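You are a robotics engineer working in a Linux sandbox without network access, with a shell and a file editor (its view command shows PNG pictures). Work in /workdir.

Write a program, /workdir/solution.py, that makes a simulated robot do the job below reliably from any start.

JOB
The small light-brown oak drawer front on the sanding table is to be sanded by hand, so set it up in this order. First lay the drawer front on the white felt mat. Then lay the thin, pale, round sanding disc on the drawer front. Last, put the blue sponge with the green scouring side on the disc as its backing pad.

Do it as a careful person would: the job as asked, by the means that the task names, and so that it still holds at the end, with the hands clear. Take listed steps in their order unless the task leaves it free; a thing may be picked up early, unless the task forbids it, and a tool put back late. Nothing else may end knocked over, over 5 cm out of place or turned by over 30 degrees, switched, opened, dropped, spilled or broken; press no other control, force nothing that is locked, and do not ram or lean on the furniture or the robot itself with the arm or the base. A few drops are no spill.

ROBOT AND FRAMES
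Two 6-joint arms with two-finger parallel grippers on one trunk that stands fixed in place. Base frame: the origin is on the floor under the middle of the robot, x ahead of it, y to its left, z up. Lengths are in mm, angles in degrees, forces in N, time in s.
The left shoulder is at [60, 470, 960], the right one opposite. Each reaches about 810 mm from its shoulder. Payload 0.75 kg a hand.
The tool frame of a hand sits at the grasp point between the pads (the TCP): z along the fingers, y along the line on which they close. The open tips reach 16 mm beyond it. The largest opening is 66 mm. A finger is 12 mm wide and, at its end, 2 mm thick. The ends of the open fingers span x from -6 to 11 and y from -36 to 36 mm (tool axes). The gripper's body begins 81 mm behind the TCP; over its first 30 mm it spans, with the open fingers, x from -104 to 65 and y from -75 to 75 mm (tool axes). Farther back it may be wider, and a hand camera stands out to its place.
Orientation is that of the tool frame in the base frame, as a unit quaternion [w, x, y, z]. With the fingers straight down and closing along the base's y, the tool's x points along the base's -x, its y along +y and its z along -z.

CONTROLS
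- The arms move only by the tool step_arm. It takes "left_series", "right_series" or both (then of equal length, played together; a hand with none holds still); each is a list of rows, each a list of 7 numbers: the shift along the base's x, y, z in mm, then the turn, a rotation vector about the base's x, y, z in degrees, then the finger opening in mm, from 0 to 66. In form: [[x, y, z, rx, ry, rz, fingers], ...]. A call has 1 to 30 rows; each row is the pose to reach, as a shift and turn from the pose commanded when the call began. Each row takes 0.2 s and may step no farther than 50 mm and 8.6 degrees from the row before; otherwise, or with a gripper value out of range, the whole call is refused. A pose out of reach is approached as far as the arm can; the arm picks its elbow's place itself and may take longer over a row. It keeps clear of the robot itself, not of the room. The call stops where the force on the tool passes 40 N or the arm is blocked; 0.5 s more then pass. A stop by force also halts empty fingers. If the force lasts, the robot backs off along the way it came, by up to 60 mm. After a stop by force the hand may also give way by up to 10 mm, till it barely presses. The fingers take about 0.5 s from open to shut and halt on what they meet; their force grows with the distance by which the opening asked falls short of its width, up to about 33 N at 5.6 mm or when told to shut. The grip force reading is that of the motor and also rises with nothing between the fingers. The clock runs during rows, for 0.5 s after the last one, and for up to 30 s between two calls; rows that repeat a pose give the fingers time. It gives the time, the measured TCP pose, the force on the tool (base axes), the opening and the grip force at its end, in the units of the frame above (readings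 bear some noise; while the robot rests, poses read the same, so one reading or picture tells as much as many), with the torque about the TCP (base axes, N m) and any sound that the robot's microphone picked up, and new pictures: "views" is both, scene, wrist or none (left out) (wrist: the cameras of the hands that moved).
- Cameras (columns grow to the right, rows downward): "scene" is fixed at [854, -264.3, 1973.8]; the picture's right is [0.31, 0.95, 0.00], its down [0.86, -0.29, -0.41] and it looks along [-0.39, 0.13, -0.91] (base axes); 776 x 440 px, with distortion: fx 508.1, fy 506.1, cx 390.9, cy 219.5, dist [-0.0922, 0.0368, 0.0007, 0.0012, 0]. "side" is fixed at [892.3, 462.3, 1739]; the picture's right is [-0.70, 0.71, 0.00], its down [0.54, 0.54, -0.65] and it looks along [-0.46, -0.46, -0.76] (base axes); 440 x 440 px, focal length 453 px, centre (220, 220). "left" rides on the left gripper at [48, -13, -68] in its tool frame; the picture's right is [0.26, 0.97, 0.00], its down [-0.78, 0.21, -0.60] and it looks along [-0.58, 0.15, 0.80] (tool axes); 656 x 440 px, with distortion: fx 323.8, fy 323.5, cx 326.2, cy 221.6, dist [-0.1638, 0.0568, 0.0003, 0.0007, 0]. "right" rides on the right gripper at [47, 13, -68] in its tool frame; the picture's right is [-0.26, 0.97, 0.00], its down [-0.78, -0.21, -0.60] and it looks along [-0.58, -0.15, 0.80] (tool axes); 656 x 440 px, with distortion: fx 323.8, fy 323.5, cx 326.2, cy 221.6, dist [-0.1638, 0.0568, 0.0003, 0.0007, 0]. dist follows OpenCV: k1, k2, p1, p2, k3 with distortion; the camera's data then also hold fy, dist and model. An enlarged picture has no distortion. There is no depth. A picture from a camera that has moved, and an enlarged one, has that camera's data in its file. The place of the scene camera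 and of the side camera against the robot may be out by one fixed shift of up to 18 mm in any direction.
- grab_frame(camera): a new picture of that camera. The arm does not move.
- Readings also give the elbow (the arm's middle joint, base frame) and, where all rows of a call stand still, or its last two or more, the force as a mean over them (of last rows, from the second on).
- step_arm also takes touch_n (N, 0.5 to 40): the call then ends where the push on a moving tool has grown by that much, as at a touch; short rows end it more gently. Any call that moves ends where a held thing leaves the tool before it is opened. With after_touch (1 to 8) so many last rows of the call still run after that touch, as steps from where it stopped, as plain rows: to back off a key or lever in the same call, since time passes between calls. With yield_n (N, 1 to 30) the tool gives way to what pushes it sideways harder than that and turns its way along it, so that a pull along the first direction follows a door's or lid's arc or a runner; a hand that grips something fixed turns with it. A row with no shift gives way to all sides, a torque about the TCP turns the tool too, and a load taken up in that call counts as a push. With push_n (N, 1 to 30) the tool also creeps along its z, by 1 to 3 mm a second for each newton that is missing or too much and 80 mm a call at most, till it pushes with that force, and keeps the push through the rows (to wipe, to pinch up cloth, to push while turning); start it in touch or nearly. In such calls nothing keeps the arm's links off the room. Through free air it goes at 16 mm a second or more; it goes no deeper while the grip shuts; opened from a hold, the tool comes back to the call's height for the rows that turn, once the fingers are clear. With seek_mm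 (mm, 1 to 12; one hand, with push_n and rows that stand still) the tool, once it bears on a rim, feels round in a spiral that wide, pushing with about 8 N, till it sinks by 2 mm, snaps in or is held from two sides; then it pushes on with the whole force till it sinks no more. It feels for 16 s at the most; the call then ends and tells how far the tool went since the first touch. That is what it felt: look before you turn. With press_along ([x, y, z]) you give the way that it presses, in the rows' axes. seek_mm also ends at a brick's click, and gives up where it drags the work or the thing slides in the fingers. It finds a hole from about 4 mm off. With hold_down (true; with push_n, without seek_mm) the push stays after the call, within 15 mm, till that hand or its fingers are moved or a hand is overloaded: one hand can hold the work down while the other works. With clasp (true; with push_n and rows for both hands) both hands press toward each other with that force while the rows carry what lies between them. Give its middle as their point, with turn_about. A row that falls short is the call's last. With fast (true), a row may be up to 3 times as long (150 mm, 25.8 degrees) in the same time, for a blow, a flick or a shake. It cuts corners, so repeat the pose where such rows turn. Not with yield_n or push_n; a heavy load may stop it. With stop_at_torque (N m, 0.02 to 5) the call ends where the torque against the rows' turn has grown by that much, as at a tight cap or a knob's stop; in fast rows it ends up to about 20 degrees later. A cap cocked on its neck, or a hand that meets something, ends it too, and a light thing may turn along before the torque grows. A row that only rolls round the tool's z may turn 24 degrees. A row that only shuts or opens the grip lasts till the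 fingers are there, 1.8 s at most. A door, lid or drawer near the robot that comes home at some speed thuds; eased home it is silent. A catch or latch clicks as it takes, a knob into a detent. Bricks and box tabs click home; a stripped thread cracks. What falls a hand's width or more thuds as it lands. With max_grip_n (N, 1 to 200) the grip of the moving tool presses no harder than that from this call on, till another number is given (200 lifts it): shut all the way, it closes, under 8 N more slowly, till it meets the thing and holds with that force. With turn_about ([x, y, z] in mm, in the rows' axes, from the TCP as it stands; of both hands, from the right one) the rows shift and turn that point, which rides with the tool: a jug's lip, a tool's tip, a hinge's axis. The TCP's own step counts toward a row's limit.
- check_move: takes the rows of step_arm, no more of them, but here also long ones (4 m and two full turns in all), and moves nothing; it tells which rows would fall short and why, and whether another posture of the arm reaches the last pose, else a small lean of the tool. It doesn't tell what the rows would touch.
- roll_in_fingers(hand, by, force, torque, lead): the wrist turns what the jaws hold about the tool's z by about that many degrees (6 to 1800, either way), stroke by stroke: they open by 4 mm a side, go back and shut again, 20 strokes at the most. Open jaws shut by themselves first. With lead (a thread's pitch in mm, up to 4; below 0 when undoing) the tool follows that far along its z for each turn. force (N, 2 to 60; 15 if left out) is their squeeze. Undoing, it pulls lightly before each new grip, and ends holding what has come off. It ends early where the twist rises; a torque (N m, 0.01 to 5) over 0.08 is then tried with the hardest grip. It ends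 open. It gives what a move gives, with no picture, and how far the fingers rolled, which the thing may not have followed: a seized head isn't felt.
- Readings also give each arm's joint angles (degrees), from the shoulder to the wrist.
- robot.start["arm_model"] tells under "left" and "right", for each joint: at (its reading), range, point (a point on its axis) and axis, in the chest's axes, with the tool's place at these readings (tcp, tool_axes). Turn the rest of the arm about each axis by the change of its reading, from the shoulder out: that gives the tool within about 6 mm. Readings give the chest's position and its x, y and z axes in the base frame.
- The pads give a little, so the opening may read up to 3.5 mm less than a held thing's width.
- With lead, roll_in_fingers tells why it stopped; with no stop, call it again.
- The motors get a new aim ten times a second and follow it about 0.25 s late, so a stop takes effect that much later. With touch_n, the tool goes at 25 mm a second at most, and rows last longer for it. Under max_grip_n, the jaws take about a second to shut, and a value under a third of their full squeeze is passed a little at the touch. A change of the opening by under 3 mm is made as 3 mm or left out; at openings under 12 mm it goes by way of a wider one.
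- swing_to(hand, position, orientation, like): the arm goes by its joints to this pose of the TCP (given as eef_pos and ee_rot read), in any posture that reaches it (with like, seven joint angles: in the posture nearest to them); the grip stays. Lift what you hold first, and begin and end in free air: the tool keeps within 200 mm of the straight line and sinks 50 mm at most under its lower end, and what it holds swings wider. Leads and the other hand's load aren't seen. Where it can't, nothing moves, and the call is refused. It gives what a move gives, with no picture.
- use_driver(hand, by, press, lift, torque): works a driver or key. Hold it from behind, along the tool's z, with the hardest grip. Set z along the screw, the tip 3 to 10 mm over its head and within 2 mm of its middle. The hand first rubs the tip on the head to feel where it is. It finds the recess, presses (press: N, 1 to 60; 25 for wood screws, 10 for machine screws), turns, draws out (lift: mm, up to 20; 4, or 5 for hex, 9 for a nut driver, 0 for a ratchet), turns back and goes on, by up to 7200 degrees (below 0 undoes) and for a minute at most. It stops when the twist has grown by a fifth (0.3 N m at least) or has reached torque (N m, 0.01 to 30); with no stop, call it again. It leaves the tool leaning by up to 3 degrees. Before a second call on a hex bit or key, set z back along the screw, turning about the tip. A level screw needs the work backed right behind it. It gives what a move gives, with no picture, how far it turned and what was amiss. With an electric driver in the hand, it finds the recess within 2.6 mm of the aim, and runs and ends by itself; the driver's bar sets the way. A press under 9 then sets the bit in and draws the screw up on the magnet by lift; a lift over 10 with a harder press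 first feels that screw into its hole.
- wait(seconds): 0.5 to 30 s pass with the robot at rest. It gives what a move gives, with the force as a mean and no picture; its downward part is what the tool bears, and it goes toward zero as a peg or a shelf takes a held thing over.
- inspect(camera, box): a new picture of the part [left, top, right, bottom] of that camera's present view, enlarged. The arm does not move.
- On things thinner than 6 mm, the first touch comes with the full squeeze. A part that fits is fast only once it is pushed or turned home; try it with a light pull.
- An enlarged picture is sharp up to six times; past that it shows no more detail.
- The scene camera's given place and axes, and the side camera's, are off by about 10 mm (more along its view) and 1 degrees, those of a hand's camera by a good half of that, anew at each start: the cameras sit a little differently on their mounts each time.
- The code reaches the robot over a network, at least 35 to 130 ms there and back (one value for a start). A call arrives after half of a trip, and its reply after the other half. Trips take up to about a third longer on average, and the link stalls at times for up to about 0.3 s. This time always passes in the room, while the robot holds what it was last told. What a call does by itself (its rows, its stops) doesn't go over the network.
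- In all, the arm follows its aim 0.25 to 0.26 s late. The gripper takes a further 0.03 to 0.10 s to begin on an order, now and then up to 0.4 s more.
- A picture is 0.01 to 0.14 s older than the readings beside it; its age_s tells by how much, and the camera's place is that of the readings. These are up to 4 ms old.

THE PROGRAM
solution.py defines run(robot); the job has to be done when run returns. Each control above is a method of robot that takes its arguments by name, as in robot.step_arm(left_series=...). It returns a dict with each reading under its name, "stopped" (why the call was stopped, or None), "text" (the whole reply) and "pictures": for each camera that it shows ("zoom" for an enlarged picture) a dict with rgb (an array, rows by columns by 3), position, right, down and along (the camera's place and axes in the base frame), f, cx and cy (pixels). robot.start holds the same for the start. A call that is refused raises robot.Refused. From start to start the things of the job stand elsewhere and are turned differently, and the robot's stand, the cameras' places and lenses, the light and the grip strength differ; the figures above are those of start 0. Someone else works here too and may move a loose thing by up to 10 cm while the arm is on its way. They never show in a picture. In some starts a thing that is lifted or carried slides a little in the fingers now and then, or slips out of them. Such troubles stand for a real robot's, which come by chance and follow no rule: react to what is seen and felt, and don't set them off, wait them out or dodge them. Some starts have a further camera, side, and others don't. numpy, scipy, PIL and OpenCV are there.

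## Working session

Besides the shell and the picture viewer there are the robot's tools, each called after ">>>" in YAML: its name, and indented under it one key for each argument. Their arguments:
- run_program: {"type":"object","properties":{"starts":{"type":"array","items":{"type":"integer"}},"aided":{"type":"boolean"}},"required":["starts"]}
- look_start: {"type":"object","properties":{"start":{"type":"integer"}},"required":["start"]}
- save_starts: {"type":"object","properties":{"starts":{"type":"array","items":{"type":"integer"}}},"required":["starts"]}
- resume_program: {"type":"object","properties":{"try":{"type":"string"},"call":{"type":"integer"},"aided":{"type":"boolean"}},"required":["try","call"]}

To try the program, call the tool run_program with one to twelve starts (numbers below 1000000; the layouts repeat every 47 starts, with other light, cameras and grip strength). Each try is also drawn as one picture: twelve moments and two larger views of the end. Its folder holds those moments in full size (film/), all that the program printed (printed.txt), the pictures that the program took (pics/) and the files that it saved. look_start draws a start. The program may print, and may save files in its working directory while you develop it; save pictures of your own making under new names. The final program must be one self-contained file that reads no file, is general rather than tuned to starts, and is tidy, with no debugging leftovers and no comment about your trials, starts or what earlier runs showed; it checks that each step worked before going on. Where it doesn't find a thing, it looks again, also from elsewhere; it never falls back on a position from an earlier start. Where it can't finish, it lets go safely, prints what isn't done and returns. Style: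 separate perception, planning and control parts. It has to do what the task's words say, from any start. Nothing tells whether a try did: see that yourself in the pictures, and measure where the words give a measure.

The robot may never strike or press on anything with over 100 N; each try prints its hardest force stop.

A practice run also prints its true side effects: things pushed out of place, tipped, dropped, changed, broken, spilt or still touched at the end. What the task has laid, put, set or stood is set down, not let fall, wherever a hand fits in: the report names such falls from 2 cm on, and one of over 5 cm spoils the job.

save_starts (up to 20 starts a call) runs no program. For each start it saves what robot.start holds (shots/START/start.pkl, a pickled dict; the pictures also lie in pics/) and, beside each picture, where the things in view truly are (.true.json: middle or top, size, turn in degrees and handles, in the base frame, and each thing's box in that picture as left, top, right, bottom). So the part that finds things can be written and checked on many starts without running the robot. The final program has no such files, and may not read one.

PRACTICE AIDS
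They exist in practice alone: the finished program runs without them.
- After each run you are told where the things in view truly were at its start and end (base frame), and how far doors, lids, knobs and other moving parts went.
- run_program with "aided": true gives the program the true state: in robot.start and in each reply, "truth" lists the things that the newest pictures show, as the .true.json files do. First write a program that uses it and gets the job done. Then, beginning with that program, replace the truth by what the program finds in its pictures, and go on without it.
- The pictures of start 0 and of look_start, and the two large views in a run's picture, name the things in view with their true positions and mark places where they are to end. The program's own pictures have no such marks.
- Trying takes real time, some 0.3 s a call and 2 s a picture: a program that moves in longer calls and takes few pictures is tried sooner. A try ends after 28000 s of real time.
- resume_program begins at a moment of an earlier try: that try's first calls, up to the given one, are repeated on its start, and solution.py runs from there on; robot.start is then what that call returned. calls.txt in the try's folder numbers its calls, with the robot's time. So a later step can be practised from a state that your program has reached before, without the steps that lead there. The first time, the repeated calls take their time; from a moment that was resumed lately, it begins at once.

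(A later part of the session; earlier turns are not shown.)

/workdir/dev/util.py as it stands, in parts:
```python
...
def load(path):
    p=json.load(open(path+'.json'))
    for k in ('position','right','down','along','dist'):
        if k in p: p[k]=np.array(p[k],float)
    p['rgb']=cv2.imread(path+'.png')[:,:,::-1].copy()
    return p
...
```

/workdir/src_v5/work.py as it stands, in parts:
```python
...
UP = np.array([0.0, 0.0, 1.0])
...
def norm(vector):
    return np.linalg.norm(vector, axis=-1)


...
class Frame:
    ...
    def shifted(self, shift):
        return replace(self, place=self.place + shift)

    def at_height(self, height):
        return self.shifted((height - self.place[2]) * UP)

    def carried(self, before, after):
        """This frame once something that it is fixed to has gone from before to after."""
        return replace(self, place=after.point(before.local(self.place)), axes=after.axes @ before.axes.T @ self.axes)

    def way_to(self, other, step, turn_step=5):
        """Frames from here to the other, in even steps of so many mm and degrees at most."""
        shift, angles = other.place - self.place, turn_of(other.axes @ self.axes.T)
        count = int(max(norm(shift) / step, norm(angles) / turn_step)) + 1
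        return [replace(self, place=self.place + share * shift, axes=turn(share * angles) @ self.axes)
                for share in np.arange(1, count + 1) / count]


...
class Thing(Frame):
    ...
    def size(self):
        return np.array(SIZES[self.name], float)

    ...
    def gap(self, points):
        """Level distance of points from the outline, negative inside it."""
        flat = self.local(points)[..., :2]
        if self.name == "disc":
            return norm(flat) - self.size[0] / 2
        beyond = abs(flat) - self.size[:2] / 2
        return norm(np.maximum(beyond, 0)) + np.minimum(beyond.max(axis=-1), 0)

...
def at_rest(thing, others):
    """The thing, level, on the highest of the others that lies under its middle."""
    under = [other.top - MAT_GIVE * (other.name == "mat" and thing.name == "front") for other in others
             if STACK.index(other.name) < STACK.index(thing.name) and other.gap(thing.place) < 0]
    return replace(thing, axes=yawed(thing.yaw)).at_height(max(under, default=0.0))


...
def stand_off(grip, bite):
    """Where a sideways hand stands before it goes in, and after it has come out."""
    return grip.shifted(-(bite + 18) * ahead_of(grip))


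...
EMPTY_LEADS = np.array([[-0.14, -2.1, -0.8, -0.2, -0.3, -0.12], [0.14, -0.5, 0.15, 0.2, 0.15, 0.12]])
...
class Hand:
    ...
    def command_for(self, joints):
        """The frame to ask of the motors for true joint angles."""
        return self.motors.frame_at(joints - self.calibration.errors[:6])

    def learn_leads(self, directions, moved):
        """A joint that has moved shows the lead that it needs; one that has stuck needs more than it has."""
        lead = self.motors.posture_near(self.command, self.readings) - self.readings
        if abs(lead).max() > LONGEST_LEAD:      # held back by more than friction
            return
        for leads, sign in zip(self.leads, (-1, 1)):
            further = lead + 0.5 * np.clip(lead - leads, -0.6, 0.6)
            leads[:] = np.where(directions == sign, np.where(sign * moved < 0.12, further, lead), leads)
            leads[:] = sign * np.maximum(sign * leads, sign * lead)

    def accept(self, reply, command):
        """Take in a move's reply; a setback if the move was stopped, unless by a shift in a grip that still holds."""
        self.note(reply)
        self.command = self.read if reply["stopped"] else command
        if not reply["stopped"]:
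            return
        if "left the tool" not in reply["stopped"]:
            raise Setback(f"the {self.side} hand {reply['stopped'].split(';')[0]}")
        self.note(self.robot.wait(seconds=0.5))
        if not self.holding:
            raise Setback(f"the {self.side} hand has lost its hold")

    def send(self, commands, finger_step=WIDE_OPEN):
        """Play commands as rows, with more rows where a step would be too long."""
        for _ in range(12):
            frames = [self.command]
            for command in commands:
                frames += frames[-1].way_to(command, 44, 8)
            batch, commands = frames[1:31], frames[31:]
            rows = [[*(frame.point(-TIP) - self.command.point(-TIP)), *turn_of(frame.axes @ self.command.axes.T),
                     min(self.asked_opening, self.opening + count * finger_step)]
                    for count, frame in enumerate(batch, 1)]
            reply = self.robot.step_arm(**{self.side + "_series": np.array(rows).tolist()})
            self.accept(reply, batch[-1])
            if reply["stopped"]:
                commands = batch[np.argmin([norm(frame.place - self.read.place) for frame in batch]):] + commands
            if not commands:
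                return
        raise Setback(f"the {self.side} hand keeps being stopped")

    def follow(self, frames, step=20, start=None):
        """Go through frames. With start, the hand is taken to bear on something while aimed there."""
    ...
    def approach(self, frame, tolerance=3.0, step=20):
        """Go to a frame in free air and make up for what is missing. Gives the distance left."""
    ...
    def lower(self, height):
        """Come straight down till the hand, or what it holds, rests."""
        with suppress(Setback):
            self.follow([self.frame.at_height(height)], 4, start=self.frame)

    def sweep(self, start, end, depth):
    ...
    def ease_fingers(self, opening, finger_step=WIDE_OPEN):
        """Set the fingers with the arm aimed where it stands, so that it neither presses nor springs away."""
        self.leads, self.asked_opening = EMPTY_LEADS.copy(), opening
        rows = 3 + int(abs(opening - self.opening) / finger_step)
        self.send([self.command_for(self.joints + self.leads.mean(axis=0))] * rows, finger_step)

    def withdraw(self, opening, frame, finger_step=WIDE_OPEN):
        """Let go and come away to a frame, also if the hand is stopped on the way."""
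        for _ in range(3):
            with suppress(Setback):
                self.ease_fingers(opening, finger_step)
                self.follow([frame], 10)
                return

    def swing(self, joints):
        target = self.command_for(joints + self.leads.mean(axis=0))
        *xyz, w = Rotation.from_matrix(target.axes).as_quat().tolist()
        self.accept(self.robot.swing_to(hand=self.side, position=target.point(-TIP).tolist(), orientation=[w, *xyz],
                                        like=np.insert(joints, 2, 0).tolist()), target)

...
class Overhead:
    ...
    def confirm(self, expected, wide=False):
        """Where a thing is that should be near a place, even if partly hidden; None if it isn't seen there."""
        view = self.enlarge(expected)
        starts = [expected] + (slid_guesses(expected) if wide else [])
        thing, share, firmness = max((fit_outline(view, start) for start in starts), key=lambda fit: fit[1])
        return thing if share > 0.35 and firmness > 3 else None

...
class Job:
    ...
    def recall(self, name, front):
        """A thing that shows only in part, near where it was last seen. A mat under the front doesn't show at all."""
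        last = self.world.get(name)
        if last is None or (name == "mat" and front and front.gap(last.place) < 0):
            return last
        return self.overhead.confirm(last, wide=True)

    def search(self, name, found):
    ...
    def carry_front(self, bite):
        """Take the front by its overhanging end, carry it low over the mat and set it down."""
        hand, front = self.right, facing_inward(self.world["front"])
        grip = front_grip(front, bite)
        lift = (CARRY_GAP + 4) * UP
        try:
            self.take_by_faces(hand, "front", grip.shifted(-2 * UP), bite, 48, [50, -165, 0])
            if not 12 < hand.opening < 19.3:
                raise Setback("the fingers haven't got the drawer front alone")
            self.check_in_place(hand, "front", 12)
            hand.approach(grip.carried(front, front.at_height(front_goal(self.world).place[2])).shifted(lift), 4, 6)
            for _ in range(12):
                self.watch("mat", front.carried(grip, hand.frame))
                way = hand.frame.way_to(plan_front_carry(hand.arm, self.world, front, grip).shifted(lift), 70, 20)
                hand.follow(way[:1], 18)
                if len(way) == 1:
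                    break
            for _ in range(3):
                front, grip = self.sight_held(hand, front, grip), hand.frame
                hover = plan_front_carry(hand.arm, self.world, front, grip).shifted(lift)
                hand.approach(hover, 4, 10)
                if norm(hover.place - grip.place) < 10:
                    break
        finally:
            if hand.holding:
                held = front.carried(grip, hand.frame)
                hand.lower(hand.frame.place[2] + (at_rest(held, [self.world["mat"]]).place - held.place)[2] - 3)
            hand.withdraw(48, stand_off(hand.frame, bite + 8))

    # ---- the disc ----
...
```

```bash
cd /workdir; sed -n 57,160p src/p1.py; sed -n 398,462p src/p1.py
```

```text
@dataclass(frozen=True)
class Frame:
    """A place and three axes. A hand's frame has the tool's axes and sits between the fingertips."""
    place: np.ndarray
    axes: np.ndarray

    @property
    def yaw(self):
        return bearing(self.axes[:, 0])

    def point(self, local):
        return self.place + np.asarray(local, float) @ self.axes.T

    def local(self, points):
        return (points - self.place) @ self.axes

    def shifted(self, shift):
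        return replace(self, place=self.place + shift)

    def at_height(self, height):
        return self.shifted((height - self.place[2]) * UP)

    def carried(self, before, after):
        """This frame once something that it is fixed to has gone from before to after."""
        return replace(self, place=after.point(before.local(self.place)), axes=after.axes @ before.axes.T @ self.axes)

    def way_to(self, other, step, turn_step=5):
        """Frames from here to the other, in even steps of so many mm and degrees at most."""
        shift, angles = other.place - self.place, turn_of(other.axes @ self.axes.T)
        count = int(max(norm(shift) / step, norm(angles) / turn_step)) + 1
        return [replace(self, place=self.place + share * shift, axes=turn(share * angles) @ self.axes)
                for share in np.arange(1, count + 1) / count]


@dataclass(frozen=True)
class Thing(Frame):
    """A box or disc. Its frame sits in the middle of its underside, with x along the long side."""
    name: str

    @property
    def size(self):
        return np.array(SIZES[self.name], float)

    @property
    def top(self):
        return self.place[2] + self.size[2]

    def gap(self, points):
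        """Level distance of points from the outline, negative inside it."""
        flat = self.local(points)[..., :2]
        if self.name == "disc":
            return norm(flat) - self.size[0] / 2
        beyond = abs(flat) - self.size[:2] / 2
        return norm(np.maximum(beyond, 0)) + np.minimum(beyond.max(axis=-1), 0)

    def gap_to(self, other):
        return min(self.gap(other.outline()[0]).min(), other.gap(self.outline()[0]).min())

    def stray_from(self, other):
        """How far the same thing lies from another sighting of it, at its outline's worst point."""
        turned = 0 if self.name == "disc" else np.radians(abs(wrapped(self.yaw - other.yaw, 180)))
        return norm((self.place - other.place)[:2]) + turned * self.size[0] / 4

    def outline(self):
        """Points round the underside's edge and their outward normals."""
        points, normals = local_outline(self.name)
        return self.point(points), normals @ self.axes.T


@cache
def local_outline(name):
    """Outline points and normals in a thing's own frame, leaving out a box's corners."""
    half = np.array(SIZES[name]) / 2
    if name == "disc":
        normals = np.array([yawed(angle)[:, 0] for angle in range(0, 360, 6)])
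        return normals * half[0], normals
    points, normals = [], []
    for axis, sign in product((0, 1), (-1, 1)):
        span = half[1 - axis] - 8
        for offset in np.linspace(-span, span, int(min(span / 2.2, 22))):
            normals.append(sign * np.eye(3)[axis])
            points.append(normals[-1] * half[axis] + np.eye(3)[1 - axis] * offset)
    return np.array(points), np.array(normals)


# ======================================================================================
# Perception
# ======================================================================================

ROW_PITCH, HOLE_PITCH = 25.5, 25.6
HOLES = np.array([[ROW_PITCH * (row + 0.5), y, 0.0] for row in range(28) for k in range(28)
                  for y in (-8.6 - 25.89 * (k + row % 2 / 2), 21.2 + 25.32 * (k - row % 2 / 2))])
HOLE_TREE = cKDTree(HOLES)
HOLE_SHIFTS = np.array([[ROW_PITCH * row, HOLE_PITCH * k / 2, 0.0] for row in range(-4, 5)
                        for k in range(-8, 9) if (row + k) % 2 == 0])
ROUGH_ORIGIN = np.array([450.0, 0.0, 920.0])    # where the search for the table begins (base frame)
WORK_AREA = (-170, 400, -620, 720)

# One finger's edges that its hand camera sees (tool frame; y from the finger's inner face).
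FINGER_EDGE = np.array([[14.2, 12.6, -8.1], [10.2, 0.05, 15.7], [0.0, -0.15, 15.1], [-8.6, 2.3, -7.8]])


@dataclass(frozen=True)
    return thing, len(agreeing) / len(thing.outline()[0]), np.linalg.eigvalsh(agreeing.T @ agreeing)[0]


def slid_guesses(thing):
    """Poses round a thing's own, from which a fit finds it after it has slid or swung in a grip."""
    return [replace(thing.shifted(thing.axes @ [along, aside, 0]), axes=thing.axes @ yawed(aside / 2))
            for along, aside in ((0, -20), (0, 20), (0, -40), (0, 40), (20, 0))]


def rough_places(view, name, covers):
    """The best few matches of a thing's footprint, anywhere in the work area; covers may hide parts of it."""
    step, size = 4, SIZES[name]
    grid = level_grid(WORK_AREA, 0, step)
    layers = [cv2.blur(view.colours(level_grid(WORK_AREA, height, step / 2)), (3, 3))[::2, ::2]
              for height in (0, size[2])]
    image = likeness(name, np.array(layers), view.white).min(axis=0)
    for cover in covers:
        image[cover.gap(grid) < 0] = 0.5
    half = step * int(np.hypot(*size[:2]) / 2 / step + 7)
    window = level_grid((-half, half + 1, -half, half + 1), 0, step)
    shapes = [Thing(np.zeros(3), yawed(yaw), name) for yaw in range(-90, 90, 180 if name == "disc" else 6)]
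    matches = []
    for gaps in (shape.gap(window) for shape in shapes):
        inner, outer = (gaps < -2) & (gaps > -30), (gaps > 4) & (gaps < 22)
        matches.append(cv2.filter2D(image, -1, inner / inner.sum() - outer / outer.sum(), borderType=0))
    best, which = np.max(matches, axis=0), np.argmax(matches, axis=0)
    peaks = np.argwhere((best == cv2.dilate(best, np.ones((21, 21)))) & (best > 0.15))
    peaks = sorted(peaks, key=lambda at: -best[tuple(at)])[:3]
    return [shapes[which[i, j]].shifted(grid[i, j]) for i, j in peaks]


def at_rest(thing, others):
    """The thing, level, on the highest of the others that lies under its middle."""
    under = [other.top - MAT_GIVE * (other.name == "mat" and thing.name == "front") for other in others
             if STACK.index(other.name) < STACK.index(thing.name) and other.gap(thing.place) < 0]
    return replace(thing, axes=yawed(thing.yaw)).at_height(max(under, default=0.0))


def propped(thing, front):
    """The thing as it would lie with one edge on the table and leaning on the front's long side."""
    outward = front.axes[:, 1] * np.sign(front.local(thing.place)[1])
    reach = ((thing.outline()[0] - thing.place) @ outward).max()
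    tilt = np.arctan2(front.top, max(front.gap(thing.place), 0) + 0.93 * reach)
    axes = turn(np.degrees(tilt) * np.cross(UP, outward)) @ yawed(thing.yaw)
    return replace(thing, axes=axes).at_height(reach * np.sin(tilt))


def find_thing(view, name, others, enlarge=None):
    """The best fit of the named thing in a view, or None; enlarge(thing) may give a sharper view."""
    covers = [other for other in others if (name, other.name) == ("mat", "front")]
    for rough in rough_places(view, name, covers):
        thing = at_rest(rough, others)
        thing = thing.shifted((view.position - rough.place) * [1, 1, 0] * thing.place[2] / view.position[2])
        thing, share, _ = fit_outline(view, thing)
        if share > 0.2:
            sharp = enlarge(thing) if enlarge else view
            poses = [at_rest(thing, others)] + [propped(thing, other) for other in others if name != "mat" and
                                                other.name == "front" and -15 < other.gap(thing.place) < 70]
            thing, share, firmness = max((fit_outline(sharp, pose) for pose in poses), key=lambda fit: fit[1])
            uncovered = min([np.mean(cover.gap(thing.outline()[0]) > 6) for cover in covers], default=1)
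            if share > (0.72 if name == "mat" else 0.48) * uncovered and firmness > 6:
                return thing
    return None
```

```bash
cd /workdir; python - <<'E'
import glob,pickle,sys,numpy as np
sys.path.insert(0,'/workdir/src')
np.set_printoptions(precision=1,suppress=True,linewidth=200)
for f in sorted(glob.glob('/workdir/runs/*/log.pkl')):
    try: L=pickle.load(open(f,'rb')); C=L['calls']
    except Exception as e: continue
    for i,c in enumerate(C):
        if c[3].get('stopped'):
            s='left' if 'left hand' in c[3]['stopped'] else 'right'
            print(f[14:-8],c[0],c[1],c[3]['stopped'][:260])
            for d in C[i:i+4]:
                if d[1] in('step_arm','wait'):
                    rows=d[2].get(s+'_series')
                    print('     ',d[0],d[1],np.array(rows[-1]) if rows else '',np.array(d[3][s+'_eef_pos']),np.array(d[3][s+'_ft_force']),d[3][s+'_opening'])
E
```

```text
015_start0 60 step_arm stopped in row 1 (right hand): the force on the tool passed its limit at 40 N (the readings are from after the stop); the commanded pose is now the measured one
      60 step_arm [-0.1  0.3  2.2 -0.   0.2  0.2  0. ] [388.7  42.5 943.7] [-3.1 -9.9 -1. ] 16.1
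      61 step_arm [ 0.  0.  0.  0.  0.  0. 48.] [388.6  44.5 947. ] [-0.7 -0.7  0.3] 48.3
      62 step_arm [-72.4   1.   57.4   5.   -3.    0.8  48. ] [320.3  48.1 987. ] [  5.1  24.5 -11.1] 48.6
      63 step_arm [ 1.2  1.4 69.9  0.8  0.1  0.5 48. ] [ 320.    51.3 1050.6] [ -0.2  -2.2 -10.3] 48.6
017_start0 19 step_arm stopped in row 2 (left hand): the held thing left the tool; the commanded pose is now the measured one
      19 step_arm [ 0.  0.  0.  0.  0.  0. 34.] [518.9 374.  941.9] [ 8.4 -2.3  3.6] 33.2
018_start0 20 step_arm stopped in row 2 (left hand): the held thing left the tool; the commanded pose is now the measured one
      20 step_arm [ 0.  0.  0.  0.  0.  0. 34.] [519.5 375.8 942.8] [ 7.9 -1.4  4.5] 33.2
      21 step_arm [ 0.  0.  0.  0.  0.  0. 34.] [519.4 375.7 942.7] [ 3.7 -1.7  2.2] 33.2
      22 step_arm [ 0.  0.  0.  0.  0.  0. 22.] [519.2 376.3 942.6] [-2.1  0.5 -2.8] 21.3
      23 step_arm [ 0.  0.  0.  0.  0.  0. 22.] [519.2 376.3 942.6] [-2.  -0.7 -1.3] 21.3
018_start0 22 step_arm stopped in row 1 (left hand): the held thing left the tool; the commanded pose is now the measured one
      22 step_arm [ 0.  0.  0.  0.  0.  0. 22.] [519.2 376.3 942.6] [-2.1  0.5 -2.8] 21.3
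      23 step_arm [ 0.  0.  0.  0.  0.  0. 22.] [519.2 376.3 942.6] [-2.  -0.7 -1.3] 21.3
019_start0 91 step_arm stopped in row 1 (left hand): the held thing left the tool; the commanded pose is now the measured one
      91 step_arm [ 0.  0.  0.  0.  0.  0. 10.] [512.  382.1 945.2] [-2.1 -1.1  0.3] 12.7
      92 step_arm [ 0.  0.  0.  0.  0.  0. 10.] [512.4 381.4 945.7] [ 1.3 -0.7  0.6] 11.8
019_start0 92 step_arm stopped in row 3 (left hand): the held thing left the tool; the commanded pose is now the measured one
      92 step_arm [ 0.  0.  0.  0.  0.  0. 10.] [512.4 381.4 945.7] [ 1.3 -0.7  0.6] 11.8
      95 step_arm [ 1.2 -0.6 58.6 -0.3 -2.4  0.4 10. ] [514.1 381.9 992. ] [-0.9  1.6 -9.3] 11.8
021_start26 146 step_arm stopped in row 2 (left hand): the held thing left the tool; the commanded pose is now the measured one
      146 step_arm [ 0.  0.  0.  0.  0.  0. 12.] [457.9 331.2 949.6] [-0.8  0.6  0.5] 13.5
      147 step_arm [ 1.3 -0.7  2.5 -0.5 -0.4  0.1 12. ] [458.8 331.2 949.9] [-1.5 -1.  -2. ] 13.5
      148 step_arm [ 2.2  0.2 32.2 -1.7 -2.2  0.5 12. ] [460.1 330.3 973.3] [-0.9 -0.8 -8.7] 13.5
      149 step_arm [ -2.2   2.7 -18.5   1.6   2.2   0.3  12. ] [460.  332.2 970.5] [-1.4  2.8  2. ] 13.5
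022_start11 130 step_arm stopped in row 2 (left hand): the held thing left the tool; the commanded pose is now the measured one
      130 step_arm [ 0.  0.  0.  0.  0.  0. 12.] [494.8 400.5 948.9] [-2.   0.3 -1.3] 12.2
      131 step_arm [ 2.   0.4 11.5  0.2 -1.6  0.1 66. ] [495.1 400.5 949.3] [ 0.1 -1.6 -9.4] 65.6
      132 step_arm [-8.3 10.1 53.2  0.4 -1.  -0.  66. ] [ 487.8  408.9 1001.6] [ 2.2 -2.3 -9.6] 65.6
      133 step_arm [-2.5 -2.1 62.9  0.1  0.1 -0.4 66. ] [ 489.3  409.  1063. ] [ 2.1 -1.1 -8.6] 65.6
022_start11 150 step_arm stopped in row 2 (left hand): the held thing left the tool; the commanded pose is now the measured one
      150 step_arm [ 0.  0.  0.  0.  0.  0. 12.] [497.  398.5 948.6] [-2.8 -0.4 -1.9] 11.8
      151 step_arm [ 2.   0.4 11.6  0.2 -1.7  0.1 66. ] [498.1 398.6 949.9] [-2.  -1.2 -8. ] 65.6
      152 step_arm [-7.9  9.9 54.2  0.3 -1.1 -0.1 66. ] [ 492.5  407.9 1002.5] [ 2.3 -1.4 -9.1] 65.6
      153 step_arm [-2.3 -1.  61.7  0.2  0.1 -0.2 66. ] [ 490.7  408.1 1064.3] [ 1.8 -0.3 -9.1] 65.6
022_start8 130 step_arm stopped in row 2 (left hand): the held thing left the tool; the commanded pose is now the measured one
      130 step_arm [ 0.  0.  0.  0.  0.  0. 12.] [615.4 325.  954.6] [-3.1 -1.   1.2] 13.2
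      131 step_arm [ 1.   0.8  4.9 -0.1 -0.6  0.  12. ] [615.1 325.4 954.2] [-6.5 -1.4 -3.2] 13.2
      132 step_arm [-1.3 -4.7 53.5  0.4 -2.5 -0.9 12. ] [617.1 323.6 994. ] [ 0.5 -0.2 -9.1] 13.2
      133 step_arm [ -3.1  -1.8 -22.9  -0.5   2.8  -0.4  12. ] [614.4 321.2 994.7] [ 0.7 -1.3  2. ] 13.2
022_start9 129 step_arm stopped in row 3 (left hand): the held thing left the tool; the commanded pose is now the measured one
      129 step_arm [ 0.  0.  0.  0.  0.  0. 12.] [517.7 441.9 943.5] [-4.   0.4 -1. ] 14.4
      130 step_arm [ 1.6 -1.   3.1 -0.2 -0.5  0.1 12. ] [519.1 440.5 944.5] [ 3.7 -0.2  1.6] 14.4
      131 step_arm [ 1.2  1.2 49.7  0.6 -2.4 -0.  12. ] [520.4 441.6 983.3] [ 0.6 -0.8 -9. ] 14.4
      132 step_arm [ -3.2   1.7 -21.1   0.1   3.1   0.4  12. ] [519.4 444.  982.9] [-0.9 -0.2  3.9] 14.4
023_start17 128 step_arm stopped in row 1 (left hand): the held thing left the tool; the commanded pose is now the measured one
      128 step_arm [ 0.  0.  0.  0.  0.  0. 12.] [433.3 411.5 946.7] [ 1.1 -1.2  1.4] 12.0
      129 wait  [433.3 411.5 946.8] [ 1.7 -0.4  2. ] 12.0
      130 step_arm [ 2.  -0.8 10.4 -0.6 -1.6 -0.  66. ] [433.5 411.2 947.2] [ 2.5  1.3 -7.3] 65.5
      131 step_arm [-9.9 -8.9 52.7 -0.5 -1.  -0.1 66. ] [426.  402.9 999.5] [  2.   -0.3 -10.2] 65.5
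023_start24 143 step_arm stopped in row 3 (left hand): the held thing left the tool; the commanded pose is now the measured one
      143 step_arm [ 0.  0.  0.  0.  0.  0. 12.] [618.6 326.6 943.9] [-0.3  0.7  0.8] 13.0
      144 wait  [618.6 326.7 944. ] [-0.4  0.7  0.6] 13.0
      145 step_arm [ 1.4 -1.1  6.5 -0.2 -0.7 -0.  12. ] [619.2 326.5 945.3] [-6.9 -0.1 -3.6] 13.0
      146 step_arm [ 0.1  0.9 51.3  0.1 -1.7 -0.1 12. ] [621.5 326.1 984.2] [ 0.7 -0.4 -8.3] 13.0
023_start26 144 step_arm stopped in row 3 (left hand): the held thing left the tool; the commanded pose is now the measured one
      144 step_arm [ 0.  0.  0.  0.  0.  0. 12.] [458.8 330.1 950.8] [0.  0.2 1.2] 11.2
      145 wait  [458.5 330.3 950.3] [0.1 0.3 0.3] 12.9
      146 step_arm [ 0.1 -0.1  1.3  0.1 -0.1  0.  12. ] [458.5 330.3 950.5] [-1.2  1.5  1.2] 13.5
      147 wait  [458.6 330.3 950.6] [-0.6  1.   0.4] 13.5
023_start26 146 step_arm stopped in row 3 (left hand): the held thing left the tool; the commanded pose is now the measured one
      146 step_arm [ 0.1 -0.1  1.3  0.1 -0.1  0.  12. ] [458.5 330.3 950.5] [-1.2  1.5  1.2] 13.5
      147 wait  [458.6 330.3 950.6] [-0.6  1.   0.4] 13.5
      148 step_arm [ 0.4 -0.3  1.6 -0.4 -0.3  0.1 12. ] [458.9 330.2 951.1] [-1.   3.2  0.5] 13.5
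      149 step_arm [ 2.3  2.3 50.5 -1.7 -2.2  1.  12. ] [460.4 331.  992.5] [ 0.6 -0.8 -7.9] 13.5
024_start55 129 step_arm stopped in row 3 (left hand): the held thing left the tool; the commanded pose is now the measured one
      129 step_arm [ 0.  0.  0.  0.  0.  0. 12.] [615.3 323.6 956.4] [-2.7 -0.2  0.4] 13.8
      130 wait  [615.4 323.6 956.6] [-1.8 -1.1 -0.2] 13.8
      131 step_arm [ 1.3  0.1  3.3 -0.4 -0.5  0.1 12. ] [616.  322.9 957.4] [-4.   0.8 -0.5] 13.8
      132 step_arm [-1.9 -1.4 53.2 -0.1 -2.4 -0.7 12. ] [616.9 322.8 994. ] [-0.2 -0.1 -8.5] 13.8
024_start63 167 step_arm stopped in row 3 (left hand): the held thing left the tool; the commanded pose is now the measured one
      167 step_arm [ 0.  0.  0.  0.  0.  0. 12.] [454.5 340.8 958.6] [-0.9  1.6  0.2] 13.5
      168 wait  [454.5 340.8 958.7] [-1.5  1.   1.1] 13.5
      169 step_arm [ 1.1 -0.1  2.1 -0.1 -0.4  0.  12. ] [455.1 340.5 959.2] [ 0.8 -0.3 -0.6] 13.5
      170 step_arm [ 0.3  0.5 48.5 -1.6 -2.   0.9 12. ] [456.1 339.9 998.8] [ 0.3  0.4 -8.3] 13.5
027_start0 155 step_arm stopped in row 1 (left hand): the held thing left the tool; the commanded pose is now the measured one
      155 step_arm [ 0.  0.  0.  0.  0.  0. 12.] [519.7 376.6 943.9] [ 8.1 -1.1  3.9] 14.1
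      156 wait  [519.7 376.7 943.9] [ 3.8 -0.8  2.6] 14.1
      157 step_arm [ 1.   1.7  2.2  0.  -0.3  0.1 12. ] [520.  377.5 944.2] [-6.9 -1.2 -2.9] 14.1
      158 step_arm [ 0.9 -1.7 61.2 -0.1 -2.3 -0.1 12. ] [522.2 379.7 997.2] [-1.5  1.2 -9.4] 13.7
028_start12 152 step_arm stopped in row 3 (left hand): the held thing left the tool; the commanded pose is now the measured one
      152 step_arm [ 0.  0.  0.  0.  0.  0. 12.] [492.6 475.2 946.3] [-0.2  1.  -0.7] 12.9
      153 wait  [492.6 475.2 946.3] [ 0.3  1.2 -0.5] 12.9
      154 step_arm [ 1.8 -0.2  3.3  0.1 -0.6 -0.1 12. ] [493.  476.2 947.1] [-3.2  1.4 -2.5] 12.9
      155 step_arm [ 1.2  1.4 51.6 -0.4 -2.4  0.  12. ] [496.  476.5 989.8] [ 0.8 -0.7 -8.4] 12.9
028_start17 158 step_arm stopped in row 1 (left hand): the held thing left the tool; the commanded pose is now the measured one
      158 step_arm [ 0.  0.  0.  0.  0.  0. 12.] [432.8 411.7 944.3] [1.5 0.3 1.7] 11.3
      159 wait  [432.8 411.7 944.3] [ 0.1 -0.4  1.4] 11.3
      160 step_arm [ 0.5  0.2  1.1 -0.1 -0.3  0.  12. ] [432.7 411.7 944.3] [ 3.5 -1.3 -0.4] 11.3
      161 step_arm [ 0.2  0.  51.  -1.1 -2.4  0.2 12. ] [431.8 411.9 984.7] [ 2.1  0.  -9.1] 11.3
028_start2 156 step_arm stopped in row 1 (left hand): the held thing left the tool; the commanded pose is now the measured one
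      156 step_arm [ 0.  0.  0.  0.  0.  0. 12.] [480.6 384.1 946.5] [-0.8  0.7 -1. ] 10.5
      157 wait  [480.7 384.1 946.7] [-0.5  1.2  0.2] 10.5
      158 step_arm [ 0.2 -0.8  1.4 -0.2 -0.2  0.2 12. ] [480.3 383.7 946.4] [ 5.4 -2.   1.8] 10.5
      159 step_arm [ 1.   1.9 51.3 -1.1 -2.2  0.4 12. ] [481.1 384.8 985.7] [-1.3 -0.6 -9.6] 10.5
028_start3 175 step_arm stopped in row 3 (left hand): the held thing left the tool; the commanded pose is now the measured one
      175 step_arm [ 0.  0.  0.  0.  0.  0. 12.] [473.6 542.1 945.6] [-1.7 -0.6 -1.1] 13.3
      176 wait  [473.6 542.1 945.6] [-0.5 -0.6 -1.2] 13.3
      177 step_arm [ 1.1  0.3  2.7 -0.  -0.4  0.2 12. ] [473.9 542.5 945.8] [2.2 1.5 0. ] 13.3
      178 step_arm [ 3.  -0.  51.6  1.  -2.2 -0.4 12. ] [477.9 542.9 988. ] [-0.3 -0.4 -9.2] 13.3
028_start5 19 step_arm stopped in row 2 (right hand): the force on the tool passed its limit at 40 N (the readings are from after the stop); the commanded pose is now the measured one
      19 step_arm [0. 0. 0. 0. 0. 0. 0.] [ 496.2 -359.   952.4] [6.1 2.3 4.8] 0.0
      20 step_arm [ 1.8  0.4 11.9  0.4 -1.6 -0.  42. ] [ 496.3 -358.4  953.2] [ 2.3  2.  -5.4] 41.7
      21 step_arm [-0.6 -1.2 48.9  0.1 -1.1 -0.1 42. ] [ 498.1 -358.9  999.6] [ 0.2 -0.3 -8.6] 41.7
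      22 step_arm [-0.4  0.5 52.5 -0.2  0.9  0.1 42. ] [ 498.2 -358.8 1061.7] [-10.4  -3.9  -8. ] 41.7
028_start5 183 step_arm stopped in row 2 (left hand): the held thing left the tool; the commanded pose is now the measured one
      183 step_arm [ 0.  0.  0.  0.  0.  0. 12.] [428.6 407.2 941. ] [1.6 0.5 1.8] 13.8
      184 wait  [428.6 407.2 941. ] [2.8 0.3 2.5] 13.8
      185 step_arm [ 0.8 -0.   1.2 -0.  -0.3 -0.  12. ] [428.7 407.3 941.1] [-5.   1.8 -1.1] 13.8
      186 step_arm [ 2.6  2.  50.3  0.5 -2.8  0.9 12. ] [430.9 409.6 981.8] [ -1.3  -0.7 -10.7] 13.8
028_start6 169 step_arm stopped in row 5 (left hand): the force on the tool passed its limit at 40 N (the readings are from after the stop); the commanded pose is now the measured one
      169 step_arm [  -0.7 -127.6    4.5   -0.8   -0.9    0.7    0. ] [494.7 119.9 940.1] [ 9.  -9.4  4.2] 0.0
      170 step_arm [ -2.2   1.2 146.1  -1.9  -1.9  -0.1   0. ] [ 495.4  118.  1068.7] [ -1.7   0.7 -10.2] 0.0
028_start6 228 step_arm stopped in row 1 (left hand): the held thing left the tool; the commanded pose is now the measured one
      228 step_arm [ 0.  0.  0.  0.  0.  0. 12.] [460.6 352.6 946.5] [-1.3  0.   0.4] 11.8
      229 wait  [460.6 352.6 946.5] [-0.9 -0.7  0.2] 11.8
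      230 step_arm [ 0.5  1.1  1.6  0.  -0.3  0.2 12. ] [460.7 352.6 946.5] [ 4.9 -3.3  1.7] 11.8
      231 step_arm [ 1.7  1.  52.5 -0.7 -2.3  0.6 12. ] [462.3 354.3 987.4] [ -0.2  -0.5 -10.5] 11.8
029_start23 135 step_arm stopped in row 2 (left hand): the held thing left the tool; the commanded pose is now the measured one
      135 step_arm [ 0.  0.  0.  0.  0.  0. 12.] [447.2 334.5 952.8] [-2.2 -0.7  0. ] 13.9
      136 wait  [447.3 334.5 952.9] [-1.3  1.   0. ] 13.6
      137 step_arm [ 0.4 -0.1  2.8 -0.2 -0.3  0.2 12. ] [447.6 334.2 953.3] [-1.  -0.4 -1.9] 13.6
      138 step_arm [-0.7 -2.6 51.  -0.4 -2.3 -0.9 12. ] [448.4 330.9 996.6] [ 0.1 -0.8 -8. ] 13.6
029_start26 162 step_arm stopped in row 3 (left hand): the held thing left the tool; the commanded pose is now the measured one
      162 step_arm [ 0.  0.  0.  0.  0.  0. 12.] [463.9 334.8 949.3] [-0.5  0.5  0.1] 13.9
      163 wait  [463.9 334.8 949.3] [-0.9  0.3  0.8] 13.9
      164 step_arm [ 1.  -0.   2.3 -0.1 -0.4 -0.2 12. ] [464.3 335.2 949.9] [ 0.2 -0.1  0. ] 13.9
      165 step_arm [ 0.6  0.1 51.5 -1.6 -2.1  0.6 12. ] [465.4 334.2 992.4] [ 1.7  0.5 -6.9] 13.9
029_start4 172 step_arm stopped in row 8 (left hand): the held thing left the tool; the commanded pose is now the measured one
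      172 step_arm [  -9.9 -162.8  -16.8   -0.5   -2.3  -17.    12. ] [ 441.6   80.2 1006.1] [ 4.4 -4.9  3.7] 13.3
      173 wait  [ 441.6   80.2 1005.9] [ 4.3 -4.2  2.4] 13.3
      174 step_arm [ -1.2 -47.7   9.4  -1.4  -1.9  -4.9  12. ] [ 440.    36.  1017.8] [-12.9  15.4  -5.9] 13.3
      175 step_arm [ -3.2   1.1 -16.    1.3   1.1   0.1  12. ] [ 439.4   34.2 1009. ] [ 3.5 -3.2  6.1] 13.3
029_start60 107 step_arm stopped in row 2 (left hand): the held thing left the tool; the commanded pose is now the measured one
      107 step_arm [ 0.7 -0.2 55.3 -0.7 -1.9 -0.  12. ] [643.8 324.7 975.5] [-6.9  2.6 -3.7] 12.0
      108 wait  [643.8 324.6 975.6] [-7.6  1.9 -2.7] 12.0
      109 step_arm [ 3.9 -1.  33.4 -0.7 -3.2  0.2 12. ] [648.2 324.  989.3] [ 0.4 -0.1 -8.5] 12.0
      110 step_arm [ -3.4  -0.9 -25.7   0.8   2.8  -0.2  12. ] [646.3 323.1 986.6] [ 6.2 -2.2  2.2] 12.0
033_start479 163 step_arm stopped in row 2 (left hand): the held thing left the tool; the commanded pose is now the measured one
      163 step_arm [ 0.  0.  0.  0.  0.  0. 12.] [514.6 442.6 943. ] [-3.2 -1.  -0.5] 11.1
      164 wait  [514.7 442.6 943. ] [-2.8 -0.2 -0.2] 11.1
      165 step_arm [ 1.6 -0.3  2.9 -0.2 -0.6 -0.2 12. ] [514.8 442.6 943.3] [-7.  -0.9 -4.5] 11.1
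      166 step_arm [ 2.7 -0.4 52.4  0.6 -2.4  0.1 12. ] [518.9 442.5 984. ] [ 0.5 -1.4 -8.2] 11.1
034_start1412 126 step_arm stopped in row 1 (left hand): the held thing left the tool; the commanded pose is now the measured one
      126 step_arm [ 0.  0.  0.  0.  0.  0. 12.] [475.2 382.8 945.2] [-1.1 -0.2 -0.7] 11.6
      127 wait  [475.2 382.8 945.3] [-0.6  0.7 -0.5] 11.6
      128 step_arm [ 1.1 -0.4  2.5 -0.1 -0.3  0.  12. ] [475.  383.  945.6] [ 2.7 -1.3  0.7] 11.6
      129 step_arm [ 2.1  0.7 51.5 -0.9 -2.3  0.  12. ] [478.  382.4 987.9] [-1.7  0.8 -9.8] 11.6
034_start1417 130 step_arm stopped in row 2 (left hand): the held thing left the tool; the commanded pose is now the measured one
      130 step_arm [ 0.  0.  0.  0.  0.  0. 12.] [522.1 484.8 945.7] [ 4.9 -0.7  3.2] 11.0
      131 wait  [522.1 484.9 945.6] [4.3 0.2 2.7] 11.0
      132 step_arm [ 1.  -0.6  4.8  0.1 -0.5  0.1 12. ] [522.  485.  945.7] [-1.7  0.4 -3.9] 11.0
      133 step_arm [ 0.4  0.5 52.   0.  -2.  -0.1 12. ] [522.9 485.4 990.1] [-0.3 -0.4 -8.1] 11.0
034_start1422 128 step_arm stopped in row 1 (left hand): the held thing left the tool; the commanded pose is now the measured one
      128 step_arm [ 0.  0.  0.  0.  0.  0. 12.] [492.2 475.4 948.1] [-1.2 -0.1 -0.6] 10.1
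      129 wait  [492.3 476.6 948.7] [1.  0.5 2.2] 14.0
      130 step_arm [ 1.5  0.4  2.6  0.1 -0.5 -0.3 12. ] [492.4 476.2 948.5] [-0.5 -1.4 -0.3] 13.3
      131 step_arm [ 0.5  0.3 50.7 -0.3 -2.5  0.2 12. ] [494.1 476.7 990.2] [ 1.5  0.1 -8.2] 13.3
034_start1426 152 step_arm stopped in row 2 (left hand): the held thing left the tool; the commanded pose is now the measured one
      152 step_arm [ 0.  0.  0.  0.  0.  0. 12.] [454.6 346.4 955. ] [-0.6  0.3  0.3] 11.9
      153 wait  [454.6 346.4 955. ] [-0.5  0.4  1.1] 11.9
      154 step_arm [ 1.   1.4  3.8 -0.1 -0.6  0.2 12. ] [455.  346.5 955.5] [ 5.2 -5.2 -0.4] 11.9
      155 step_arm [ 1.6  1.3 49.2 -1.2 -1.8  1.  12. ] [457.5 347.8 996.7] [ 0.1 -0.4 -8.8] 11.9
036_start37 131 step_arm stopped in row 7 (left hand): the force on the tool passed its limit at 41 N (the readings are from after the stop); the commanded pose is now the measured one
      131 step_arm [ -94.7   54.8 -348.    31.7   23.     9.6    0. ] [470.5 -46.8 987.9] [-7.1  8.7 -0.6] 1.1
      132 step_arm [ 0.1 -0.2 17.8 -1.3 -1.1 -0.  30. ] [471.  -48.4 991.1] [-4.7  3.8 -6.5] 30.0
      133 step_arm [-23.5  35.2   4.8  -0.5  -0.3   0.2  30. ] [ 449.9  -16.  1000.7] [ 11. -15.  -6.] 30.0
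      134 step_arm [ 1.3 -4.8 64.4 -0.6 -0.8 -0.6 30. ] [ 451.2  -20.  1057.8] [-2.5  2.5 -8.5] 30.0
036_start38 127 step_arm stopped in row 15 (left hand): the arm was blocked (hand on something outside); the commanded pose is now the measured one
      127 step_arm [ 126.3    8.8 -428.    23.7   46.7    7.2    0. ] [576.8 146.  987.7] [-9.2 12.6  2. ] 1.0
      128 step_arm [ 0.   0.1 15.3 -1.2 -1.1  0.1 30. ] [577.4 143.8 992.5] [-6.7  8.7 -1.3] 30.1
      129 step_arm [-40.8  -9.5   3.8  -0.4  -0.    0.2  30. ] [539.8 132.9 992.8] [ 13.  -16.1  -6. ] 30.1
      130 step_arm [ 2.3 -1.5 57.8 -1.3 -0.8 -0.2 30. ] [ 540.7  131.7 1045.9] [-2.3  1.7 -7.1] 30.1
037_start89 138 step_arm stopped in row 2 (left hand): the held thing left the tool; the commanded pose is now the measured one
      138 step_arm [ 0.  0.  0.  0.  0.  0. 12.] [514.  337.1 944.7] [-0.6 -0.4 -0.9] 11.3
      139 wait  [514.1 337.1 944.8] [-0.8 -1.1  0.9] 11.3
      140 step_arm [ 0.7 -0.1  2.  -0.2 -0.3 -0.  12. ] [513.9 336.7 944.9] [0.7 0.8 0.4] 11.3
      141 step_arm [ 1.5 -0.1 52.1  0.2 -2.1 -0.1 12. ] [515.9 337.8 985.5] [ -1.3  -1.2 -10. ] 11.3
038_start8 151 step_arm stopped in row 1 (left hand): the held thing left the tool; the commanded pose is now the measured one
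      151 step_arm [ 0.  0.  0.  0.  0.  0. 12.] [615.2 317.5 952.2] [-3.2  0.1  0.2] 12.0
      152 wait  [615.3 317.5 952.3] [-2.9 -0.1  0.5] 12.0
      153 step_arm [ 0.1 -0.7  3.8 -0.1 -0.7 -0.  12. ] [615.6 317.5 952. ] [ 5.   0.9 -1. ] 12.0
      154 step_arm [-0.7 -1.1 54.8 -0.2 -2.1 -0.7 12. ] [615.7 316.9 991.5] [-0.7  0.6 -9.1] 12.0
```

```bash
cd /workdir; python - <<'E'
import re
def sub(f,a,b):
    s=open(f).read(); assert s.count(a)==1,(f,a,s.count(a)); open(f,'w').write(s.replace(a,b))
P='src/p3.py'
sub(P,'''    def learn_leads(self''','''    def resting_command(self):
        """The command under which the hand stays where it is, and neither presses nor springs away."""
        return self.command_for(self.joints + EMPTY_LEADS.mean(axis=0))

    def learn_leads(self''')
sub(P,'''self.command = self.read if reply["stopped"] else command''','''self.command = self.resting_command() if reply["stopped"] else command''')
sub(P,'''norm(frame.place - self.read.place) for frame in batch]):] + commands''','''norm(frame.place - self.command.place) for frame in batch]):] + commands''')
sub(P,'''        """Come straight down till the hand, or what it holds, rests."""
        with suppress(Setback):
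            self.follow([self.frame.at_height(height)], 4, start=self.frame)
''','''        """Come straight down till the hand, or what it holds, rests; aim lower if it stays well over the height."""
        aim = self.frame.at_height(height)
        with suppress(Setback):
            self.follow([aim], 4, start=self.frame)
            if self.frame.place[2] > height + 7:
                self.follow([aim.shifted(-10 * UP)], 4, start=self.frame)
''')
sub(P,'''        """Set the fingers with the arm aimed where it stands, so that it neither presses nor springs away."""
''','''        """Set the fingers with the arm aimed where it stands."""
''')
sub(P,'''self.send([self.command_for(self.joints + self.leads.mean(axis=0))] * rows, finger_step)''','''self.send([self.resting_command()] * rows, finger_step)''')
sub(P,'''    def swing(self, joints):''','''    def draw_out(self, opening, height, bite):
        """Let go of a thing's faces and back off in short legs, so that the fingers keep a height and rub neither."""
        level = self.frame.at_height(height)
        first, *legs = level.way_to(stand_off(level, bite), 20)
        self.withdraw(opening, first)
        for frame in legs:
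            with suppress(Setback):
                self.approach(frame, 4, 10)

    def swing(self, joints):''')
sub(P,'''                hand.approach(hover, 4, 10)
''','''                hand.approach(hover, 6, 10)
''')
sub(P,'''            if hand.holding:
                held = front.carried(grip, hand.frame)
                hand.lower(hand.frame.place[2] + (at_rest(held, [self.world["mat"]]).place - held.place)[2] - 3)
            hand.withdraw(48, stand_off(hand.frame, bite + 8))
''','''            height = hand.frame.place[2]
            if hand.holding:
                held = front.carried(grip, hand.frame)
                rest = at_rest(held, [self.world["mat"]])
                hand.lower(height + (rest.place - held.place)[2] - 3)
                height = rest.top - rest.size[2] / 2
            hand.draw_out(54, height, bite + 8)
''')
sub(P,'''        """A thing that shows only in part, near where it was last seen. A mat under the front doesn't show at all."""
        last = self.world.get(name)
        if last is None or (name == "mat" and front and front.gap(last.place) < 0):
            return last
        return self.overhead.confirm(last, wide=True)
''','''        """A thing that shows only in part, near where it was last seen. A mat under the front may not show at all."""
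        last = self.world.get(name)
        covered = -front.gap(last.place) if last and front and name == "mat" else 0
        if last is None or covered > 50:
            return last
        return self.overhead.confirm(last, wide=True) or (last if covered > 0 else None)
''')
E
cat src/build.sh; sh src/build.sh; awk 'length>120' src/work.py; python -m pyflakes src/work.py 2>/dev/null; diff src_v5/work.py src/work.py | head -100; cp dev/stub_solution.py solution.py
```

```text
cd /workdir/src; cat p1.py p2.py p3.py > work.py; python -m pyflakes work.py 2>/dev/null; python -c "import work"
970a971,974
>     def resting_command(self):
>         """The command under which the hand stays where it is, and neither presses nor springs away."""
>         return self.command_for(self.joints + EMPTY_LEADS.mean(axis=0))
> 
984c988
<         self.command = self.read if reply["stopped"] else command
---
>         self.command = self.resting_command() if reply["stopped"] else command
1006c1010
<                 commands = batch[np.argmin([norm(frame.place - self.read.place) for frame in batch]):] + commands
---
>                 commands = batch[np.argmin([norm(frame.place - self.command.place) for frame in batch]):] + commands
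1045c1049,1050
<         """Come straight down till the hand, or what it holds, rests."""
---
>         """Come straight down till the hand, or what it holds, rests; aim lower if it stays well over the height."""
>         aim = self.frame.at_height(height)
1047c1052,1054
<             self.follow([self.frame.at_height(height)], 4, start=self.frame)
---
>             self.follow([aim], 4, start=self.frame)
>             if self.frame.place[2] > height + 7:
>                 self.follow([aim.shifted(-10 * UP)], 4, start=self.frame)
1064c1071
<         """Set the fingers with the arm aimed where it stands, so that it neither presses nor springs away."""
---
>         """Set the fingers with the arm aimed where it stands."""
1067c1074
<         self.send([self.command_for(self.joints + self.leads.mean(axis=0))] * rows, finger_step)
---
>         self.send([self.resting_command()] * rows, finger_step)
1076a1084,1092
>     def draw_out(self, opening, height, bite):
>         """Let go of a thing's faces and back off in short legs, so that the fingers keep a height and rub neither."""
>         level = self.frame.at_height(height)
>         first, *legs = level.way_to(stand_off(level, bite), 20)
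>         self.withdraw(opening, first)
>         for frame in legs:
>             with suppress(Setback):
>                 self.approach(frame, 4, 10)
> 
1221c1237
<         """A thing that shows only in part, near where it was last seen. A mat under the front doesn't show at all."""
---
>         """A thing that shows only in part, near where it was last seen. A mat under the front may not show at all."""
1223c1239,1240
<         if last is None or (name == "mat" and front and front.gap(last.place) < 0):
---
>         covered = -front.gap(last.place) if last and front and name == "mat" else 0
>         if last is None or covered > 50:
1225c1242
<         return self.overhead.confirm(last, wide=True)
---
>         return self.overhead.confirm(last, wide=True) or (last if covered > 0 else None)
1343c1360
<                 hand.approach(hover, 4, 10)
---
>                 hand.approach(hover, 6, 10)
1346a1364
>             height = hand.frame.place[2]
1349,1350c1367,1370
<                 hand.lower(hand.frame.place[2] + (at_rest(held, [self.world["mat"]]).place - held.place)[2] - 3)
<             hand.withdraw(48, stand_off(hand.frame, bite + 8))
---
>                 rest = at_rest(held, [self.world["mat"]])
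>                 hand.lower(height + (rest.place - held.place)[2] - 3)
>                 height = rest.top - rest.size[2] / 2
>             hand.draw_out(54, height, bite + 8)
```

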